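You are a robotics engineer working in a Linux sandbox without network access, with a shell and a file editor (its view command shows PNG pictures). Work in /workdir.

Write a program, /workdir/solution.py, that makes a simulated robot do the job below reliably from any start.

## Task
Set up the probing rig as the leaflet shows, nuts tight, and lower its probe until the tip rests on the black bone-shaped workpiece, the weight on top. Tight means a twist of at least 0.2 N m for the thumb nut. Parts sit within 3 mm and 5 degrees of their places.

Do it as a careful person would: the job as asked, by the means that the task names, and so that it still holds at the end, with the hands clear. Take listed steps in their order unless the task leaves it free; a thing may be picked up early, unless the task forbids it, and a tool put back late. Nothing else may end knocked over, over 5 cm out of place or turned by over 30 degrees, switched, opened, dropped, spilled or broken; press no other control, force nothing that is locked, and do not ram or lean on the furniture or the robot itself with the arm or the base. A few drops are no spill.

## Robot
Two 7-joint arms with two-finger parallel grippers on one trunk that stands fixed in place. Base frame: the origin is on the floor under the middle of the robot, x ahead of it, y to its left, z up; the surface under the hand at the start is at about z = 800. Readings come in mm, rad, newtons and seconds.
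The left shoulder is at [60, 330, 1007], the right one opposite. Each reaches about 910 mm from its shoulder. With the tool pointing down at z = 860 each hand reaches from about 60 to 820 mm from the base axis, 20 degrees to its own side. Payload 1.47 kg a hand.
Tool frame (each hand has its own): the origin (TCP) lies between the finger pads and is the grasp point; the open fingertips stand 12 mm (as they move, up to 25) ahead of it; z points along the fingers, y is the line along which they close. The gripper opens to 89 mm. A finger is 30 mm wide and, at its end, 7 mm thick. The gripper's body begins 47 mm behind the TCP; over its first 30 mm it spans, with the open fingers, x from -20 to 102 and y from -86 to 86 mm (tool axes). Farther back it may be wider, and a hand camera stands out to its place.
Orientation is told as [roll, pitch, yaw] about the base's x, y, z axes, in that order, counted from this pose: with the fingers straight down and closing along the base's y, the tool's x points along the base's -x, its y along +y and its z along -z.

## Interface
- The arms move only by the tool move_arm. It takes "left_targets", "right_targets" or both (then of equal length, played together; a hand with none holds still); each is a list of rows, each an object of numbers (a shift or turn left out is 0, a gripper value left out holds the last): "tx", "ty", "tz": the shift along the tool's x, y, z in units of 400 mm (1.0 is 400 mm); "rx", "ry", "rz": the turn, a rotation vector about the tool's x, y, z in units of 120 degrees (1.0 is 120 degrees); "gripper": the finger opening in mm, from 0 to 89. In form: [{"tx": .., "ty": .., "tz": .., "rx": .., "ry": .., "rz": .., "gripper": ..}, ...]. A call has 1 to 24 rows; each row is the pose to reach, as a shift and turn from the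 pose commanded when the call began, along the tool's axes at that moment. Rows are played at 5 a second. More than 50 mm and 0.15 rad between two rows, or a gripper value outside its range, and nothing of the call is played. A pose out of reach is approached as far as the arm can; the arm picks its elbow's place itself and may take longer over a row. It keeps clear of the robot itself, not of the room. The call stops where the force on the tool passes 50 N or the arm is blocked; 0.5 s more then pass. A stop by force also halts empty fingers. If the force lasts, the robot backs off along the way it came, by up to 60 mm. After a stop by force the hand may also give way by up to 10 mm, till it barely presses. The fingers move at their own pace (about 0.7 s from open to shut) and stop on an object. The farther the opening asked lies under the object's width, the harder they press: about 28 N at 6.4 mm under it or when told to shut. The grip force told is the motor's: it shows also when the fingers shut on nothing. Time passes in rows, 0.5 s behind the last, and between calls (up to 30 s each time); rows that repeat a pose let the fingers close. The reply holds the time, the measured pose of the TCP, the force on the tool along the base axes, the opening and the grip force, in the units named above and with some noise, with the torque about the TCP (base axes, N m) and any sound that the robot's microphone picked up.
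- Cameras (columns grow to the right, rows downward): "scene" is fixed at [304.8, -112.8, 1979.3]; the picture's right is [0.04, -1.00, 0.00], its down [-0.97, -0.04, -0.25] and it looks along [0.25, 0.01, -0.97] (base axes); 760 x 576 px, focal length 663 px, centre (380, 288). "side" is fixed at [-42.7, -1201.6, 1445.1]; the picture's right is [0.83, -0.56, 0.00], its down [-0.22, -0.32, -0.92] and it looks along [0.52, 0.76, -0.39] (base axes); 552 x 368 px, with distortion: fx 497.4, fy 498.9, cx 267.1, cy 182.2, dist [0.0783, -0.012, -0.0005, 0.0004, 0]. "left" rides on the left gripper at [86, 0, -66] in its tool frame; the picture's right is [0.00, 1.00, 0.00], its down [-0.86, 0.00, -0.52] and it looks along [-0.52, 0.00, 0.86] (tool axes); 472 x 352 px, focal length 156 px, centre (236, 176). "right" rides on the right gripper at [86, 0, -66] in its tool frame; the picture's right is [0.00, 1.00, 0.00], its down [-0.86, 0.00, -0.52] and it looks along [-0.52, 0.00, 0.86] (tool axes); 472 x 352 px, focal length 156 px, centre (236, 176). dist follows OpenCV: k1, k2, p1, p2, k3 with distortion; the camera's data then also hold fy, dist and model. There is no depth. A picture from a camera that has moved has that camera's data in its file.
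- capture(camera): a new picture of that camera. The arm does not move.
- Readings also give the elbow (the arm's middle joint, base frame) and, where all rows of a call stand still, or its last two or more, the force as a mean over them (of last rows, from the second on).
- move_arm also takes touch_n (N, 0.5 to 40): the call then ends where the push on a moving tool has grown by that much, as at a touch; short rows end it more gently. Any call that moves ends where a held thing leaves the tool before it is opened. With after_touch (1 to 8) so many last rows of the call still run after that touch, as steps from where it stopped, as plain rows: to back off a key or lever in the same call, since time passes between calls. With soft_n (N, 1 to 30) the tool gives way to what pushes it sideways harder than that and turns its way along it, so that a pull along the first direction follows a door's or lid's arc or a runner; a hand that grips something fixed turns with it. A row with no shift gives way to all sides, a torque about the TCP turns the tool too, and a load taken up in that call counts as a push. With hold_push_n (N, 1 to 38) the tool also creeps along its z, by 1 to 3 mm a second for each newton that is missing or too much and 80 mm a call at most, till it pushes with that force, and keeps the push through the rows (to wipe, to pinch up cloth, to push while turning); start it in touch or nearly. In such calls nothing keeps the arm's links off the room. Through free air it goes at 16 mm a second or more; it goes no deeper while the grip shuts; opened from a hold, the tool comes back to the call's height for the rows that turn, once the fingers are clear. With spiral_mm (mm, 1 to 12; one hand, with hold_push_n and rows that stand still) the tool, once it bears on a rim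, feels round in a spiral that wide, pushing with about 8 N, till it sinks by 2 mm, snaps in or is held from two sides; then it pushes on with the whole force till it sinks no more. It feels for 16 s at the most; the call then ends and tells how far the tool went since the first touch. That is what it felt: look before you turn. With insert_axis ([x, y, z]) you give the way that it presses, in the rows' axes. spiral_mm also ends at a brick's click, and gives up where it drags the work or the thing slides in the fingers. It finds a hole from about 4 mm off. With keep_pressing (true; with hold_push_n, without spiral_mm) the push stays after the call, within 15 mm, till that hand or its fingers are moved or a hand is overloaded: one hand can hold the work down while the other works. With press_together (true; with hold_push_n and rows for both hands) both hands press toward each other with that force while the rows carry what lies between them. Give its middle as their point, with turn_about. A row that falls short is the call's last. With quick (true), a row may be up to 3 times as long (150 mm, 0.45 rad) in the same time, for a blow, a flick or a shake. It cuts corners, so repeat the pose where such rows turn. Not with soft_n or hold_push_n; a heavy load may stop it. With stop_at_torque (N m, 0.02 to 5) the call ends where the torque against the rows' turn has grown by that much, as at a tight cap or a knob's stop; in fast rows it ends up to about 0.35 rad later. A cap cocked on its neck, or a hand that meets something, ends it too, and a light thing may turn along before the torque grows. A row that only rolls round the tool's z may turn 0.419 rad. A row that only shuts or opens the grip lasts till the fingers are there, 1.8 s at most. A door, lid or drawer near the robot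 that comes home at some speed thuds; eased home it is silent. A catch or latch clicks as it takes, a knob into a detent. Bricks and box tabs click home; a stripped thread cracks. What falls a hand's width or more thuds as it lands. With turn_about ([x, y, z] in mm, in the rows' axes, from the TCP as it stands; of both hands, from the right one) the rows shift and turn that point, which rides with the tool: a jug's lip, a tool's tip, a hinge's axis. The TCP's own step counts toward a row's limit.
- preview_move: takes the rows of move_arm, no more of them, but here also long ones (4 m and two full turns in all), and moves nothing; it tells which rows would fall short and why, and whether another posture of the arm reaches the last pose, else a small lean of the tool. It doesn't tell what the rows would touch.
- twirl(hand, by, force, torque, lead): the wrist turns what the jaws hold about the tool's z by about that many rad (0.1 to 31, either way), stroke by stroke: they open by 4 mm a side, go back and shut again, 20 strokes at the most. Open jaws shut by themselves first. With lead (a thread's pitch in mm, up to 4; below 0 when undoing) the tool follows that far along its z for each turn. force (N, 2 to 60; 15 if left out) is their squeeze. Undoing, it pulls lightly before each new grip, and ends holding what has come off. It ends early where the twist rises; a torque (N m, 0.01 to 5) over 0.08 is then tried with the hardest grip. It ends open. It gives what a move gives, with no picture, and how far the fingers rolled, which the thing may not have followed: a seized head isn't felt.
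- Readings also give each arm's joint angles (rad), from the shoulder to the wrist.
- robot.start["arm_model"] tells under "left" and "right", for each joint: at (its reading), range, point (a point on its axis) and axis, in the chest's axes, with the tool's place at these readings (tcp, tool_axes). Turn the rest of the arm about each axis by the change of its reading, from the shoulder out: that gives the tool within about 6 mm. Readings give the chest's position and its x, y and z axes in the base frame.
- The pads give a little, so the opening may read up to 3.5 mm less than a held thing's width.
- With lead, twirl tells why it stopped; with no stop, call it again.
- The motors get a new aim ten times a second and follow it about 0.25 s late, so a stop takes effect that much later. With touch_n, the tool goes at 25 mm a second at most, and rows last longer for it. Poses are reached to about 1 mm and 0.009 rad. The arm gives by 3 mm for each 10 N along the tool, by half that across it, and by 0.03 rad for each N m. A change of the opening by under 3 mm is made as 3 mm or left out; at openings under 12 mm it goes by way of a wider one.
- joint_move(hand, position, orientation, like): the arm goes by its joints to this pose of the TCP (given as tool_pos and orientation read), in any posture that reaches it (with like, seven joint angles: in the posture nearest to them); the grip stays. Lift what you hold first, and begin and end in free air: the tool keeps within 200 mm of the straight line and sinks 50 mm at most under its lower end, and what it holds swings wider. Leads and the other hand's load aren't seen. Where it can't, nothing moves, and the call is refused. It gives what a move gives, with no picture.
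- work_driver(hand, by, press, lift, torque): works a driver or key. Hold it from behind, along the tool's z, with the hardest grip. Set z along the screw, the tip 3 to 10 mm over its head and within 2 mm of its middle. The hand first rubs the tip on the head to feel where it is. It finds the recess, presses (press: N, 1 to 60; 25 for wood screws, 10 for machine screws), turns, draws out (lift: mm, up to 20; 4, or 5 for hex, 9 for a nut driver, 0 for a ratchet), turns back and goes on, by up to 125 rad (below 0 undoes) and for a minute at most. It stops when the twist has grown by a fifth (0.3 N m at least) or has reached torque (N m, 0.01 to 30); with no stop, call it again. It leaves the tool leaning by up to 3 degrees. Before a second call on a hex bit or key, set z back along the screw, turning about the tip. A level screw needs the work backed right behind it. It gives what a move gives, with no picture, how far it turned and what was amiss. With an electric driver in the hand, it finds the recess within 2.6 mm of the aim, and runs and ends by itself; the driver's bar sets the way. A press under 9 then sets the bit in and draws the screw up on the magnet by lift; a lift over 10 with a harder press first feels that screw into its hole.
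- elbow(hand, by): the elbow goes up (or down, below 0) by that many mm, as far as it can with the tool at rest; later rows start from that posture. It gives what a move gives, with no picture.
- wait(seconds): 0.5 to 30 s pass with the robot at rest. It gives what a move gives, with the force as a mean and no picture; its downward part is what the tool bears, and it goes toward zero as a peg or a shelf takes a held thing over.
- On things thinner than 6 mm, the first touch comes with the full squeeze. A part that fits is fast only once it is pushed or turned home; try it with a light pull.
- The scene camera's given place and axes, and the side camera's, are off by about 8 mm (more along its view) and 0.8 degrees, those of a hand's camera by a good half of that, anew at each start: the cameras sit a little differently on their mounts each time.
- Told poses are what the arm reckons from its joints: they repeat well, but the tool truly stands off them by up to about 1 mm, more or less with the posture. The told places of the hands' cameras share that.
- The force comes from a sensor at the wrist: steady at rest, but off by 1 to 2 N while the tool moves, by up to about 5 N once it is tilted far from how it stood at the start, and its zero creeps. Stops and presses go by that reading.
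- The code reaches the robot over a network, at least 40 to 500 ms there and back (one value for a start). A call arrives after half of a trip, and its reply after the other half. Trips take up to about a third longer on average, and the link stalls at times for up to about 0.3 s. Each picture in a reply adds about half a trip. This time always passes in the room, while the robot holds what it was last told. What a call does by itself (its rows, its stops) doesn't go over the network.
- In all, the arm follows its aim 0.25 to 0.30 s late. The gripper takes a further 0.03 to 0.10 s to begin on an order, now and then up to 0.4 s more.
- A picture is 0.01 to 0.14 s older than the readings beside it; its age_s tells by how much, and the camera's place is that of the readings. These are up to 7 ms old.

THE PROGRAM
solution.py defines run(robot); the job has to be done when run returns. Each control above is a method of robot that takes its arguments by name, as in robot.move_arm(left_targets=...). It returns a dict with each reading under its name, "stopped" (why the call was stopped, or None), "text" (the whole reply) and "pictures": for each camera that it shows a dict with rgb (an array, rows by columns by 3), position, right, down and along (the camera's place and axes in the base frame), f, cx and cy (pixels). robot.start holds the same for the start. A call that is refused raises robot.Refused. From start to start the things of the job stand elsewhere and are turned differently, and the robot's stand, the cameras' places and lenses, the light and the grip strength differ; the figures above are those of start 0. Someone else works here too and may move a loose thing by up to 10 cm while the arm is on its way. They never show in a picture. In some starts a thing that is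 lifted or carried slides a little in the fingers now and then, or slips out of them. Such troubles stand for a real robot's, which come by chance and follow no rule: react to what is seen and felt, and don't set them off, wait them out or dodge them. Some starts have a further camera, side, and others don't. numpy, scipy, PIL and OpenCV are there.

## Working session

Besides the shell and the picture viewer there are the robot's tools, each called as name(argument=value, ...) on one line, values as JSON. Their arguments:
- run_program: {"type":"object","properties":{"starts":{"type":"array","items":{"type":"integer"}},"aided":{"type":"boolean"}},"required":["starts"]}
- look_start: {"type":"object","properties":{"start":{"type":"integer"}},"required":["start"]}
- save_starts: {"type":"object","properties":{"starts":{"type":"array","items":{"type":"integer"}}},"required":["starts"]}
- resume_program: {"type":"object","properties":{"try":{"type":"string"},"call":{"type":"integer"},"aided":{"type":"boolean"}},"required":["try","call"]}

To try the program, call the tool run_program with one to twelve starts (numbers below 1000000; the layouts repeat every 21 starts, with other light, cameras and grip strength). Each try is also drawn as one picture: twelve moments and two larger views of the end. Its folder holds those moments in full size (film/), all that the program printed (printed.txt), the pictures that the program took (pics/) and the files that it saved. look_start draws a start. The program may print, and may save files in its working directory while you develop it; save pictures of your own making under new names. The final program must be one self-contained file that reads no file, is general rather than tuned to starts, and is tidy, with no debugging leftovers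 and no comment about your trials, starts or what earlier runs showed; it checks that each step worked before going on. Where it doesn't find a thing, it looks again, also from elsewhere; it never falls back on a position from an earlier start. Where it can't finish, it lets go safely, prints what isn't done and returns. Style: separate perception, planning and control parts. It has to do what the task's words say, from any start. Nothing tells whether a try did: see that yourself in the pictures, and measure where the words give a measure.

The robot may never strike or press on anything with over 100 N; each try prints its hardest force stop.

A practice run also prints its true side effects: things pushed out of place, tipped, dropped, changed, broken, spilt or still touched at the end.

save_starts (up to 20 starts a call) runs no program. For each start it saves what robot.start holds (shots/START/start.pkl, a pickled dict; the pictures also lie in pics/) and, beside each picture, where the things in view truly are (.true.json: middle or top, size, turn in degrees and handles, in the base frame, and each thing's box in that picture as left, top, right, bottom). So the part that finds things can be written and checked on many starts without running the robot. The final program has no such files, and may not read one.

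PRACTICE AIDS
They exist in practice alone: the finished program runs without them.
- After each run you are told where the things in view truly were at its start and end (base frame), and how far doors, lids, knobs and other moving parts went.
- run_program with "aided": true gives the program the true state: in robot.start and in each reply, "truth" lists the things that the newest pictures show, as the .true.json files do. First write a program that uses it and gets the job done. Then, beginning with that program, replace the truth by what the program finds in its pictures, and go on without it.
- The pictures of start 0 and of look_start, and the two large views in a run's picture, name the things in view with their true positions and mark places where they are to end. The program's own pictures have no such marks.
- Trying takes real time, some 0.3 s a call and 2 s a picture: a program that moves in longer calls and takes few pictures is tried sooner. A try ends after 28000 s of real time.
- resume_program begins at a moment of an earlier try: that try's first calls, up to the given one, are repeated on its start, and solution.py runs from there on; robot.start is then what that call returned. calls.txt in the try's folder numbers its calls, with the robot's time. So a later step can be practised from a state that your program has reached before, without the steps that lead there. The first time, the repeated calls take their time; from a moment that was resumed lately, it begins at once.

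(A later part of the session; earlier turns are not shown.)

run_program(starts=[178,179,180,181,182,183,184,185,186,187,188])

```text
start 178: the program ran to its end; ended at 2535 s after 1407 calls; force stops 0; side effects: none; picture: runs/038_start178/film.png
truly, at the start (base frame, mm): probing base middle [578.0, -23.0, 858.0], turned 180.0 degrees; locating dowel middle [724.0, 259.0, 821.0], turned -112.0 degrees; locating dowel middle [531.0, 403.0, 827.0], turned 3.0 degrees; locating dowel middle [508.0, 304.0, 827.0], turned -71.0 degrees; locating dowel middle [506.0, 131.0, 827.0], turned 155.0 degrees; locating dowel middle [484.0, 205.0, 806.0], turned -105.0 degrees; bone-shaped workpiece middle [617.0, 390.0, 819.0], turned -143.0 degrees; bowed workpiece middle [678.0, 185.0, 819.0], turned -90.0 degrees; round workpiece middle [582.0, 187.0, 819.0], turned 158.0 degrees; datum ball middle [597.0, 253.0, 834.0], turned 8.0 degrees; bridge column middle [493.0, -486.0, 836.0], turned 1.0 degrees; bridge column middle [446.0, -251.0, 811.0], turned -92.0 degrees; probe bridge middle [685.0, -335.0, 822.0], turned -90.0 degrees; guide bush middle [586.0, -209.0, 818.0], turned 29.0 degrees; plunger probe middle [598.0, -318.0, 827.0], turned 126.0 degrees; probe weight middle [511.0, -362.0, 813.0], turned -99.0 degrees
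truly, at the end (base frame, mm): probing base middle [578.0, -23.0, 858.0], turned 180.0 degrees; locating dowel middle [670.0, 28.0, 827.0], turned -142.0 degrees; locating dowel middle [610.0, 28.0, 827.0], turned -42.0 degrees; locating dowel middle [618.0, -63.0, 827.0], turned 141.0 degrees; locating dowel middle [538.0, -63.0, 827.0], turned 141.0 degrees; locating dowel middle [547.0, 22.0, 827.0], turned -34.0 degrees; bone-shaped workpiece middle [582.0, -63.0, 831.0], turned 180.0 degrees; bowed workpiece middle [640.0, 20.0, 831.0], turned -180.0 degrees; round workpiece middle [547.0, 22.0, 831.0], turned -173.0 degrees; datum ball middle [480.0, 22.0, 835.0], turned -22.0 degrees; bridge column middle [678.0, -63.0, 854.0], turned 46.0 degrees; bridge column middle [478.0, -62.0, 854.0], turned 90.0 degrees; probe bridge middle [578.0, -63.0, 896.0], turned 0.0 degrees; guide bush middle [578.0, -63.0, 904.0], turned -87.0 degrees; plunger probe middle [577.0, -63.0, 917.0], turned -46.0 degrees; probe weight middle [576.0, -63.0, 981.0], turned -66.0 degrees
Trying again: the guide bush is not where it was
Trying again: the probe did not go home
The rig is set up.

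start 179: the program ran to its end; ended at 1482 s after 881 calls; force stops 0; side effects: none; picture: runs/038_start179/film.png
truly, at the start (base frame, mm): probing base middle [459.0, 12.0, 858.0], turned -21.0 degrees; locating dowel middle [459.0, 465.0, 821.0], turned 67.0 degrees; locating dowel middle [540.0, 382.0, 827.0], turned 20.0 degrees; locating dowel middle [444.0, 214.0, 821.0], turned 156.0 degrees; locating dowel middle [463.0, 334.0, 827.0], turned -56.0 degrees; locating dowel middle [663.0, 187.0, 827.0], turned 138.0 degrees; bone-shaped workpiece middle [606.0, 378.0, 819.0], turned 86.0 degrees; bowed workpiece middle [587.0, 197.0, 819.0], turned -172.0 degrees; round workpiece middle [569.0, 275.0, 819.0], turned 176.0 degrees; datum ball middle [637.0, 280.0, 834.0], turned -65.0 degrees; bridge column middle [586.0, -254.0, 842.0], turned -84.0 degrees; bridge column middle [654.0, -437.0, 836.0], turned 94.0 degrees; probe bridge middle [641.0, -270.0, 822.0], turned -88.0 degrees; guide bush middle [524.0, -318.0, 818.0], turned 104.0 degrees; plunger probe middle [419.0, -299.0, 821.0], turned 12.0 degrees; probe weight middle [477.0, -215.0, 813.0], turned -148.0 degrees
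truly, at the end (base frame, mm): probing base middle [459.0, 12.0, 858.0], turned -21.0 degrees; locating dowel middle [511.0, 35.0, 827.0], turned -113.0 degrees; locating dowel middle [411.0, -26.0, 827.0], turned -25.0 degrees; locating dowel middle [436.0, 63.0, 827.0], turned 141.0 degrees; locating dowel middle [355.0, -4.0, 827.0], turned -102.0 degrees; locating dowel middle [473.0, -42.0, 827.0], turned 151.0 degrees; bone-shaped workpiece middle [470.0, 50.0, 831.0], turned -21.0 degrees; bowed workpiece middle [385.0, -8.0, 831.0], turned -20.0 degrees; round workpiece middle [473.0, -43.0, 831.0], turned 132.0 degrees; datum ball middle [534.0, -65.0, 835.0], turned -109.0 degrees; bridge column middle [567.0, 14.0, 854.0], turned -67.0 degrees; bridge column middle [380.0, 85.0, 854.0], turned -175.0 degrees; probe bridge middle [473.0, 49.0, 896.0], turned 159.0 degrees; guide bush middle [473.0, 49.0, 903.0], turned 57.0 degrees; plunger probe middle [473.0, 49.0, 917.0], turned 165.0 degrees; probe weight middle [473.0, 48.0, 981.0], turned -118.0 degrees
The rig is set up.

start 180: the program ran to its end; ended at 1594 s after 898 calls; force stops 0; side effects: none; picture: runs/038_start180/film.png
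truly, at the start (base frame, mm): probing base middle [501.0, 10.0, 858.0], turned -169.0 degrees; locating dowel middle [566.0, 310.0, 827.0], turned 43.0 degrees; locating dowel middle [571.0, 401.0, 827.0], turned -156.0 degrees; locating dowel middle [560.0, 203.0, 827.0], turned 92.0 degrees; locating dowel middle [507.0, 361.0, 827.0], turned -17.0 degrees; locating dowel middle [481.0, 337.0, 827.0], turned -91.0 degrees; bone-shaped workpiece middle [643.0, 426.0, 819.0], turned -59.0 degrees; bowed workpiece middle [628.0, 235.0, 819.0], turned -90.0 degrees; round workpiece middle [442.0, 201.0, 817.0], turned -177.0 degrees; datum ball middle [512.0, 425.0, 834.0], turned -64.0 degrees; bridge column middle [535.0, -191.0, 842.0], turned 176.0 degrees; bridge column middle [580.0, -170.0, 842.0], turned -94.0 degrees; probe bridge middle [634.0, -285.0, 822.0], turned -87.0 degrees; guide bush middle [490.0, -309.0, 818.0], turned -87.0 degrees; plunger probe middle [588.0, -553.0, 821.0], turned -80.0 degrees; probe weight middle [518.0, -367.0, 813.0], turned -132.0 degrees
truly, at the end (base frame, mm): probing base middle [501.0, 10.0, 858.0], turned -169.0 degrees; locating dowel middle [580.0, 79.0, 827.0], turned 13.0 degrees; locating dowel middle [469.0, -37.0, 827.0], turned 174.0 degrees; locating dowel middle [548.0, -21.0, 827.0], turned -29.0 degrees; locating dowel middle [461.0, 48.0, 827.0], turned -47.0 degrees; locating dowel middle [522.0, 67.0, 827.0], turned -121.0 degrees; bone-shaped workpiece middle [512.0, -28.0, 831.0], turned -169.0 degrees; bowed workpiece middle [553.0, 66.0, 831.0], turned -168.0 degrees; round workpiece middle [461.0, 48.0, 831.0], turned -179.0 degrees; datum ball middle [396.0, 35.0, 835.0], turned -123.0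 degrees; bridge column middle [411.0, -48.0, 854.0], turned -154.0 degrees; bridge column middle [607.0, -9.0, 854.0], turned -79.0 degrees; probe bridge middle [509.0, -28.0, 896.0], turned -169.0 degrees; guide bush middle [508.0, -29.0, 903.0], turned -152.0 degrees; plunger probe middle [508.0, -29.0, 917.0], turned -12.0 degrees; probe weight middle [506.0, -30.0, 981.0], turned -103.0 degrees
The rig is set up.

start 181: the program ran to its end; ended at 1575 s after 941 calls; force stops 0; side effects: none; picture: runs/038_start181/film.png
truly, at the start (base frame, mm): probing base middle [577.0, 23.0, 858.0], turned 2.0 degrees; locating dowel middle [542.0, 321.0, 821.0], turned 10.0 degrees; locating dowel middle [585.0, 232.0, 827.0], turned -105.0 degrees; locating dowel middle [542.0, 167.0, 821.0], turned 97.0 degrees; locating dowel middle [618.0, 252.0, 827.0], turned 44.0 degrees; locating dowel middle [776.0, 364.0, 821.0], turned -89.0 degrees; bone-shaped workpiece middle [730.0, 379.0, 819.0], turned -90.0 degrees; bowed workpiece middle [728.0, 235.0, 819.0], turned -90.0 degrees; round workpiece middle [660.0, 417.0, 819.0], turned -128.0 degrees; datum ball middle [659.0, 308.0, 834.0], turned 98.0 degrees; bridge column middle [634.0, -165.0, 842.0], turned 105.0 degrees; bridge column middle [687.0, -267.0, 842.0], turned -21.0 degrees; probe bridge middle [735.0, -285.0, 822.0], turned -90.0 degrees; guide bush middle [619.0, -335.0, 818.0], turned 149.0 degrees; plunger probe middle [659.0, -216.0, 879.0], turned -90.0 degrees; probe weight middle [548.0, -367.0, 812.0], turned -162.0 degrees
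truly, at the end (base frame, mm): probing base middle [577.0, 23.0, 858.0], turned 2.0 degrees; locating dowel middle [616.0, 64.0, 827.0], turned -139.0 degrees; locating dowel middle [611.0, -22.0, 827.0], turned -118.0 degrees; locating dowel middle [536.0, 61.0, 827.0], turned 83.0 degrees; locating dowel middle [548.0, -31.0, 827.0], turned 15.0 degrees; locating dowel middle [488.0, -33.0, 827.0], turned -133.0 degrees; bone-shaped workpiece middle [572.0, 63.0, 831.0], turned 2.0 degrees; bowed workpiece middle [518.0, -24.0, 831.0], turned 2.0 degrees; round workpiece middle [612.0, -22.0, 831.0], turned 150.0 degrees; datum ball middle [677.0, -19.0, 835.0], turned 55.0 degrees; bridge column middle [676.0, 66.0, 854.0], turned 151.0 degrees; bridge column middle [476.0, 60.0, 854.0], turned 70.0 degrees; probe bridge middle [576.0, 63.0, 896.0], turned 2.0 degrees; guide bush middle [576.0, 63.0, 903.0], turned 62.0 degrees; plunger probe middle [577.0, 63.0, 917.0], turned -113.0 degrees; probe weight middle [577.0, 63.0, 981.0], turned -116.0 degrees
Trying again: the round workpiece is not where it was
The rig is set up.

start 182: the program ran to its end; ended at 2456 s after 1215 calls; force stops 0; side effects: none; picture: runs/038_start182/film.png
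truly, at the start (base frame, mm): probing base middle [660.0, 65.0, 858.0], turned -90.0 degrees; locating dowel middle [596.0, 396.0, 827.0], turned 93.0 degrees; locating dowel middle [664.0, 512.0, 821.0], turned -95.0 degrees; locating dowel middle [721.0, 515.0, 821.0], turned 118.0 degrees; locating dowel middle [670.0, 206.0, 815.0], turned -174.0 degrees; locating dowel middle [562.0, 511.0, 821.0], turned 158.0 degrees; bone-shaped workpiece middle [730.0, 429.0, 819.0], turned -90.0 degrees; bowed workpiece middle [728.0, 285.0, 819.0], turned -90.0 degrees; round workpiece middle [642.0, 463.0, 819.0], turned -142.0 degrees; datum ball middle [581.0, 197.0, 819.0], turned 82.0 degrees; bridge column middle [675.0, -96.0, 842.0], turned -23.0 degrees; bridge column middle [511.0, -141.0, 811.0], turned 91.0 degrees; probe bridge middle [735.0, -235.0, 822.0], turned -90.0 degrees; guide bush middle [556.0, -275.0, 818.0], turned 164.0 degrees; plunger probe middle [665.0, -276.0, 827.0], turned 40.0 degrees; probe weight middle [655.0, -363.0, 813.0], turned -108.0 degrees
truly, at the end (base frame, mm): probing base middle [646.0, 57.0, 858.0], turned -98.0 degrees; locating dowel middle [680.0, 12.0, 827.0], turned -149.0 degrees; locating dowel middle [607.0, 155.0, 827.0], turned -163.0 degrees; locating dowel middle [599.0, 95.0, 827.0], turned 5.0 degrees; locating dowel middle [597.0, 31.0, 827.0], turned -44.0 degrees; locating dowel middle [691.0, 91.0, 827.0], turned 77.0 degrees; bone-shaped workpiece middle [686.0, 55.0, 831.0], turned -98.0 degrees; bowed workpiece middle [611.0, 124.0, 831.0], turned -98.0 degrees; round workpiece middle [598.0, 31.0, 831.0], turned -180.0 degrees; datum ball middle [589.0, -34.0, 835.0], turned -178.0 degrees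; bridge column middle [699.0, 151.0, 854.0], turned -83.0 degrees; bridge column middle [673.0, -47.0, 854.0], turned -51.0 degrees; probe bridge middle [685.0, 52.0, 896.0], turned -98.0 degrees; guide bush middle [685.0, 52.0, 904.0], turned -82.0 degrees; plunger probe middle [685.0, 51.0, 917.0], turned 36.0 degrees; probe weight middle [684.0, 51.0, 981.0], turned -167.0 degrees
Trying again: the bone-shaped workpiece slipped
The rig is set up.

start 183: the program ran to its end; ended at 8279 s after 4841 calls; force stops 0; side effects: none; picture: runs/038_start183/film.png
truly, at the start (base frame, mm): probing base middle [570.0, 17.0, 858.0], turned -169.0 degrees; locating dowel middle [590.0, 393.0, 827.0], turned -118.0 degrees; locating dowel middle [594.0, 342.0, 827.0], turned 52.0 degrees; locating dowel middle [669.0, 180.0, 827.0], turned 4.0 degrees; locating dowel middle [575.0, 432.0, 827.0], turned 144.0 degrees; locating dowel middle [636.0, 333.0, 827.0], turned 116.0 degrees; bone-shaped workpiece middle [759.0, 441.0, 819.0], turned -28.0 degrees; bowed workpiece middle [728.0, 235.0, 819.0], turned -90.0 degrees; round workpiece middle [642.0, 270.0, 819.0], turned -97.0 degrees; datum ball middle [642.0, 383.0, 834.0], turned 54.0 degrees; bridge column middle [634.0, -265.0, 842.0], turned -129.0 degrees; bridge column middle [689.0, -260.0, 842.0], turned -93.0 degrees; probe bridge middle [735.0, -285.0, 822.0], turned -90.0 degrees; guide bush middle [533.0, -322.0, 813.0], turned -92.0 degrees; plunger probe middle [654.0, -199.0, 827.0], turned 138.0 degrees; probe weight middle [558.0, -230.0, 813.0], turned 161.0 degrees
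truly, at the end (base frame, mm): probing base middle [562.0, 5.0, 858.0], turned -175.0 degrees; locating dowel middle [526.0, -39.0, 827.0], turned -116.0 degrees; locating dowel middle [527.0, 47.0, 827.0], turned -10.0 degrees; locating dowel middle [606.0, -32.0, 827.0], turned -163.0 degrees; locating dowel middle [590.0, 59.0, 827.0], turned 107.0 degrees; locating dowel middle [650.0, 64.0, 827.0], turned 23.0 degrees; bone-shaped workpiece middle [570.0, -35.0, 831.0], turned -176.0 degrees; bowed workpiece middle [621.0, 53.0, 831.0], turned -175.0 degrees; round workpiece middle [527.0, 46.0, 831.0], turned -134.0 degrees; datum ball middle [461.0, 42.0, 835.0], turned 17.0 degrees; bridge column middle [665.0, -28.0, 854.0], turned -99.0 degrees; bridge column middle [466.0, -43.0, 854.0], turned -64.0 degrees; probe bridge middle [566.0, -35.0, 896.0], turned -175.0 degrees; guide bush middle [565.0, -35.0, 904.0], turned -103.0 degrees; plunger probe middle [565.0, -36.0, 917.0], turned 31.0 degrees; probe weight middle [563.0, -37.0, 981.0], turned 176.0 degrees
Trying again: the dowel slipped
Trying again: the dowel slipped
Trying again: the guide bush was not found
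Trying again: the guide bush was not found
Trying again: the guide bush was not found
Trying again: the guide bush was not found
The rig is set up.

start 184: the program ran to its end; ended at 2474 s after 1208 calls; force stops 0; side effects: none; picture: runs/038_start184/film.png
truly, at the start (base frame, mm): probing base middle [660.0, -35.0, 858.0], turned -90.0 degrees; locating dowel middle [661.0, 387.0, 827.0], turned -77.0 degrees; locating dowel middle [559.0, 244.0, 827.0], turned -136.0 degrees; locating dowel middle [760.0, 119.0, 821.0], turned -37.0 degrees; locating dowel middle [616.0, 387.0, 827.0], turned -125.0 degrees; locating dowel middle [644.0, 340.0, 827.0], turned 33.0 degrees; bone-shaped workpiece middle [756.0, 382.0, 819.0], turned -106.0 degrees; bowed workpiece middle [728.0, 185.0, 819.0], turned -90.0 degrees; round workpiece middle [641.0, 248.0, 819.0], turned 126.0 degrees; datum ball middle [570.0, 415.0, 828.0], turned 176.0 degrees; bridge column middle [541.0, -299.0, 836.0], turned -8.0 degrees; bridge column middle [557.0, -228.0, 842.0], turned 45.0 degrees; probe bridge middle [735.0, -335.0, 822.0], turned -90.0 degrees; guide bush middle [524.0, -380.0, 814.0], turned 90.0 degrees; plunger probe middle [667.0, -332.0, 827.0], turned 143.0 degrees; probe weight middle [590.0, -435.0, 813.0], turned -90.0 degrees
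truly, at the end (base frame, mm): probing base middle [652.0, -31.0, 858.0], turned -86.0 degrees; locating dowel middle [610.0, -66.0, 827.0], turned -89.0 degrees; locating dowel middle [689.0, 12.0, 827.0], turned -131.0 degrees; locating dowel middle [598.0, -3.0, 827.0], turned -3.0 degrees; locating dowel middle [594.0, 57.0, 827.0], turned -153.0 degrees; locating dowel middle [695.0, -67.0, 827.0], turned -8.0 degrees; bone-shaped workpiece middle [691.0, -24.0, 831.0], turned -86.0 degrees; bowed workpiece middle [604.0, 28.0, 831.0], turned -86.0 degrees; round workpiece middle [610.0, -66.0, 831.0], turned 86.0 degrees; datum ball middle [614.0, -132.0, 835.0], turned 121.0 degrees; bridge column middle [700.0, -127.0, 854.0], turned 7.0 degrees; bridge column middle [685.0, 73.0, 854.0], turned 75.0 degrees; probe bridge middle [692.0, -27.0, 896.0], turned -86.0 degrees; guide bush middle [691.0, -27.0, 904.0], turned -127.0 degrees; plunger probe middle [691.0, -27.0, 917.0], turned -1.0 degrees; probe weight middle [689.0, -28.0, 981.0], turned -45.0 degrees
The rig is set up.

start 185: the program ran to its end; ended at 1636 s after 986 calls; force stops 0; side effects: none; picture: runs/038_start185/film.png
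truly, at the start (base frame, mm): probing base middle [571.0, 6.0, 858.0], turned -83.0 degrees; locating dowel middle [726.0, 303.0, 821.0], turned -91.0 degrees; locating dowel middle [564.0, 166.0, 821.0], turned 93.0 degrees; locating dowel middle [596.0, 304.0, 827.0], turned 99.0 degrees; locating dowel middle [665.0, 330.0, 827.0], turned 160.0 degrees; locating dowel middle [506.0, 200.0, 827.0], turned -35.0 degrees; bone-shaped workpiece middle [645.0, 465.0, 818.0], turned 24.0 degrees; bowed workpiece middle [668.0, 236.0, 819.0], turned -92.0 degrees; round workpiece middle [489.0, 278.0, 818.0], turned 58.0 degrees; datum ball middle [529.0, 460.0, 834.0], turned 99.0 degrees; bridge column middle [604.0, -359.0, 842.0], turned -18.0 degrees; bridge column middle [580.0, -160.0, 842.0], turned -167.0 degrees; probe bridge middle [685.0, -285.0, 822.0], turned -90.0 degrees; guide bush middle [494.0, -383.0, 813.0], turned 163.0 degrees; plunger probe middle [608.0, -297.0, 827.0], turned -35.0 degrees; probe weight middle [604.0, -435.0, 811.0], turned -118.0 degrees
truly, at the end (base frame, mm): probing base middle [571.0, 6.0, 858.0], turned -83.0 degrees; locating dowel middle [606.0, 51.0, 827.0], turned -158.0 degrees; locating dowel middle [531.0, -31.0, 827.0], turned 48.0 degrees; locating dowel middle [516.0, 31.0, 827.0], turned 70.0 degrees; locating dowel middle [508.0, 91.0, 827.0], turned 131.0 degrees; locating dowel middle [616.0, -29.0, 827.0], turned 63.0 degrees; bone-shaped workpiece middle [611.0, 14.0, 831.0], turned -83.0 degrees; bowed workpiece middle [520.0, 62.0, 831.0], turned -83.0 degrees; round workpiece middle [531.0, -32.0, 831.0], turned 1.0 degrees; datum ball middle [539.0, -97.0, 835.0], turned 37.0 degrees; bridge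 column middle [599.0, 111.0, 854.0], turned 28.0 degrees; bridge column middle [623.0, -88.0, 854.0], turned -166.0 degrees; probe bridge middle [611.0, 11.0, 896.0], turned -83.0 degrees; guide bush middle [611.0, 12.0, 904.0], turned 92.0 degrees; plunger probe middle [611.0, 12.0, 917.0], turned -20.0 degrees; probe weight middle [610.0, 13.0, 981.0], turned -32.0 degrees
The rig is set up.

start 186: the program ran to its end; ended at 2240 s after 1339 calls; force stops 0; side effects: none; picture: runs/038_start186/film.png
truly, at the start (base frame, mm): probing base middle [535.0, -26.0, 858.0], turned -92.0 degrees; locating dowel middle [604.0, 419.0, 821.0], turned 164.0 degrees; locating dowel middle [470.0, 240.0, 827.0], turned 129.0 degrees; locating dowel middle [464.0, 364.0, 827.0], turned 104.0 degrees; locating dowel middle [493.0, 346.0, 827.0], turned 176.0 degrees; locating dowel middle [553.0, 253.0, 827.0], turned 27.0 degrees; bone-shaped workpiece middle [630.0, 329.0, 819.0], turned -90.0 degrees; bowed workpiece middle [628.0, 185.0, 819.0], turned -90.0 degrees; round workpiece middle [541.0, 325.0, 819.0], turned 25.0 degrees; datum ball middle [547.0, 390.0, 834.0], turned 61.0 degrees; bridge column middle [586.0, -379.0, 842.0], turned -106.0 degrees; bridge column middle [497.0, -295.0, 842.0], turned 145.0 degrees; probe bridge middle [631.0, -333.0, 822.0], turned -92.0 degrees; guide bush middle [623.0, -165.0, 814.0], turned -174.0 degrees; plunger probe middle [491.0, -222.0, 827.0], turned -146.0 degrees; probe weight middle [525.0, -478.0, 812.0], turned 132.0 degrees
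truly, at the end (base frame, mm): probing base middle [535.0, -26.0, 858.0], turned -92.0 degrees; locating dowel middle [488.0, -56.0, 827.0], turned 133.0 degrees; locating dowel middle [486.0, 68.0, 827.0], turned 114.0 degrees; locating dowel middle [576.0, 13.0, 827.0], turned 44.0 degrees; locating dowel middle [484.0, 8.0, 827.0], turned 131.0 degrees; locating dowel middle [573.0, -67.0, 827.0], turned 102.0 degrees; bone-shaped workpiece middle [575.0, -24.0, 831.0], turned -92.0 degrees; bowed workpiece middle [493.0, 37.0, 831.0], turned -93.0 degrees; round workpiece middle [488.0, -56.0, 831.0], turned 56.0 degrees; datum ball middle [486.0, -122.0, 835.0], turned 17.0 degrees; bridge column middle [579.0, 73.0, 854.0], turned -75.0 degrees; bridge column middle [571.0, -127.0, 854.0], turned 161.0 degrees; probe bridge middle [575.0, -27.0, 896.0], turned -92.0 degrees; guide bush middle [574.0, -27.0, 904.0], turned 0.0 degrees; plunger probe middle [573.0, -27.0, 917.0], turned 50.0 degrees; probe weight middle [572.0, -27.0, 981.0], turned -155.0 degrees
Trying again: the fingers did not get hold of the guide bush
The rig is set up.

start 187: the program ran to its end; ended at 1694 s after 976 calls; force stops 0; side effects: none; picture: runs/038_start187/film.png
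truly, at the start (base frame, mm): probing base middle [512.0, 68.0, 858.0], turned 100.0 degrees; locating dowel middle [641.0, 406.0, 827.0], turned -173.0 degrees; locating dowel middle [540.0, 384.0, 827.0], turned 47.0 degrees; locating dowel middle [512.0, 393.0, 827.0], turned -19.0 degrees; locating dowel middle [634.0, 378.0, 827.0], turned 95.0 degrees; locating dowel middle [697.0, 413.0, 827.0], turned -149.0 degrees; bone-shaped workpiece middle [655.0, 511.0, 818.0], turned 153.0 degrees; bowed workpiece middle [696.0, 306.0, 819.0], turned 109.0 degrees; round workpiece middle [599.0, 307.0, 819.0], turned 95.0 degrees; datum ball middle [526.0, 517.0, 828.0], turned -59.0 degrees; bridge column middle [656.0, -248.0, 842.0], turned -178.0 degrees; bridge column middle [603.0, -178.0, 842.0], turned 101.0 degrees; probe bridge middle [699.0, -258.0, 822.0], turned -89.0 degrees; guide bush middle [527.0, -196.0, 818.0], turned -6.0 degrees; plunger probe middle [584.0, -295.0, 827.0], turned -174.0 degrees; probe weight middle [580.0, -368.0, 813.0], turned 118.0 degrees
truly, at the end (base frame, mm): probing base middle [512.0, 68.0, 858.0], turned 100.0 degrees; locating dowel middle [551.0, 107.0, 827.0], turned 158.0 degrees; locating dowel middle [579.0, -14.0, 827.0], turned 17.0 degrees; locating dowel middle [479.0, 22.0, 827.0], turned 71.0 degrees; locating dowel middle [466.0, 101.0, 827.0], turned -21.0 degrees; locating dowel middle [569.0, 45.0, 827.0], turned -179.0 degrees; bone-shaped workpiece middle [473.0, 57.0, 831.0], turned 100.0 degrees; bowed workpiece middle [567.0, 14.0, 831.0], turned 100.0 degrees; round workpiece middle [552.0, 107.0, 831.0], turned 65.0 degrees; datum ball middle [540.0, 172.0, 835.0], turned -105.0 degrees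; bridge column middle [489.0, -37.0, 854.0], turned -164.0 degrees; bridge column middle [456.0, 161.0, 854.0], turned 130.0 degrees; probe bridge middle [472.0, 62.0, 896.0], turned -81.0 degrees; guide bush middle [473.0, 62.0, 904.0], turned -175.0 degrees; plunger probe middle [473.0, 61.0, 917.0], turned 156.0 degrees; probe weight middle [473.0, 60.0, 981.0], turned 162.0 degrees
Trying again: the probe is not where it was
The rig is set up.

start 188: the program ran to its end; ended at 3347 s after 1885 calls; force stops 0; side effects: none; picture: runs/038_start188/film.png
truly, at the start (base frame, mm): probing base middle [670.0, 26.0, 858.0], turned -87.0 degrees; locating dowel middle [541.0, 187.0, 821.0], turned 77.0 degrees; locating dowel middle [564.0, 325.0, 827.0], turned 156.0 degrees; locating dowel middle [632.0, 189.0, 827.0], turned -174.0 degrees; locating dowel middle [681.0, 308.0, 827.0], turned -156.0 degrees; locating dowel middle [617.0, 477.0, 806.0], turned -1.0 degrees; bone-shaped workpiece middle [730.0, 379.0, 819.0], turned -90.0 degrees; bowed workpiece middle [738.0, 224.0, 819.0], turned 103.0 degrees; round workpiece middle [657.0, 401.0, 819.0], turned 157.0 degrees; datum ball middle [549.0, 281.0, 828.0], turned -65.0 degrees; bridge column middle [698.0, -308.0, 842.0], turned 142.0 degrees; bridge column middle [611.0, -414.0, 842.0], turned 127.0 degrees; probe bridge middle [769.0, -373.0, 815.0], turned 88.0 degrees; guide bush middle [647.0, -277.0, 818.0], turned -69.0 degrees; plunger probe middle [659.0, -216.0, 879.0], turned -90.0 degrees; probe weight middle [545.0, -379.0, 811.0], turned -180.0 degrees
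truly, at the end (base frame, mm): probing base middle [657.0, 17.0, 858.0], turned -95.0 degrees; locating dowel middle [699.0, 54.0, 827.0], turned -49.0 degrees; locating dowel middle [613.0, 113.0, 827.0], turned 117.0 degrees; locating dowel middle [608.0, 54.0, 827.0], turned 150.0 degrees; locating dowel middle [693.0, -26.0, 827.0], turned 164.0 degrees; locating dowel middle [609.0, -11.0, 827.0], turned -177.0 degrees; bone-shaped workpiece middle [696.0, 18.0, 831.0], turned -95.0 degrees; bowed workpiece middle [617.0, 83.0, 831.0], turned -95.0 degrees; round workpiece middle [610.0, -10.0, 831.0], turned 150.0 degrees; datum ball middle [604.0, -76.0, 835.0], turned -102.0 degrees; bridge column middle [705.0, 114.0, 854.0], turned 97.0 degrees; bridge column middle [688.0, -86.0, 854.0], turned 156.0 degrees; probe bridge middle [696.0, 15.0, 896.0], turned 85.0 degrees; guide bush middle [696.0, 14.0, 904.0], turned 178.0 degrees; plunger probe middle [695.0, 14.0, 917.0], turned -102.0 degrees; probe weight middle [694.0, 13.0, 981.0], turned -35.0 degrees
Trying again: the fingers did not meet the bridge
Trying again: the fingers did not meet the bridge
Trying again: the fingers did not meet the bridge
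Trying again: the fingers did not get hold of the bridge
The rig is set up.
```

```bash
cd /workdir && ls runs/038_start183 && cat summ.py | head -60 && ls dev
```

```text
calls.txt
film
film.png
pics
printed.txt
solution.py
import json,pickle,glob,sys
for s in map(int,sys.argv[1:]):
  T={}
  for f in glob.glob(f'shots/{s}/pics/*.true.json'):
    for t in json.load(open(f))['things']: T[(t['name'],tuple(t['centre']))]=t
  st=pickle.load(open(f'shots/{s}/start.pkl','rb'))
  print('==',s,list(st['pictures']),st['pictures']['scene']['position'],st['pictures']['scene']['f'],st['pictures']['left']['f'],st['pictures']['right']['f'],st['left_tool_pos'],st['right_tool_pos'])
  print('; '.join(f"{t['name'].split()[0][:4]}{t['name'].split()[-1][:3]} {int(t['centre'][0])},{int(t['centre'][1])},{int(t['centre'][2])} y{int(t['yaw'])} t{t['tilt']}" for k,t in sorted(T.items())))
__pycache__
ba.py
bench.py
bot.py
c1.py
data.py
dv.py
ed.py
epi.py
epi_rec.py
exp.py
exp_head.py
exp_head2.py
f1.pkl
f1.py
f2.py
fv.py
kin.py
l1.py
l2.py
m1.py
mkck.py
o1.txt
o2.txt
p1.py
p2.py
q1.py
q2.py
r1.py
r2.py
r3.py
r4.py
r5.py
rig.py
s1.py
s2.py
s3.py
solution_029.py
solution_037.py
t1.py
t1b.py
t2.py
t3.py
t4.py
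t5.py
t6.py
t7.py
t8.py
top.py
u1.py
u2.py
u3.py
vw.py
w1.py
w2.py
w3.py
w4.py
w5.py
wev.pkl
wrows.pkl
x1.py
x2.py
```

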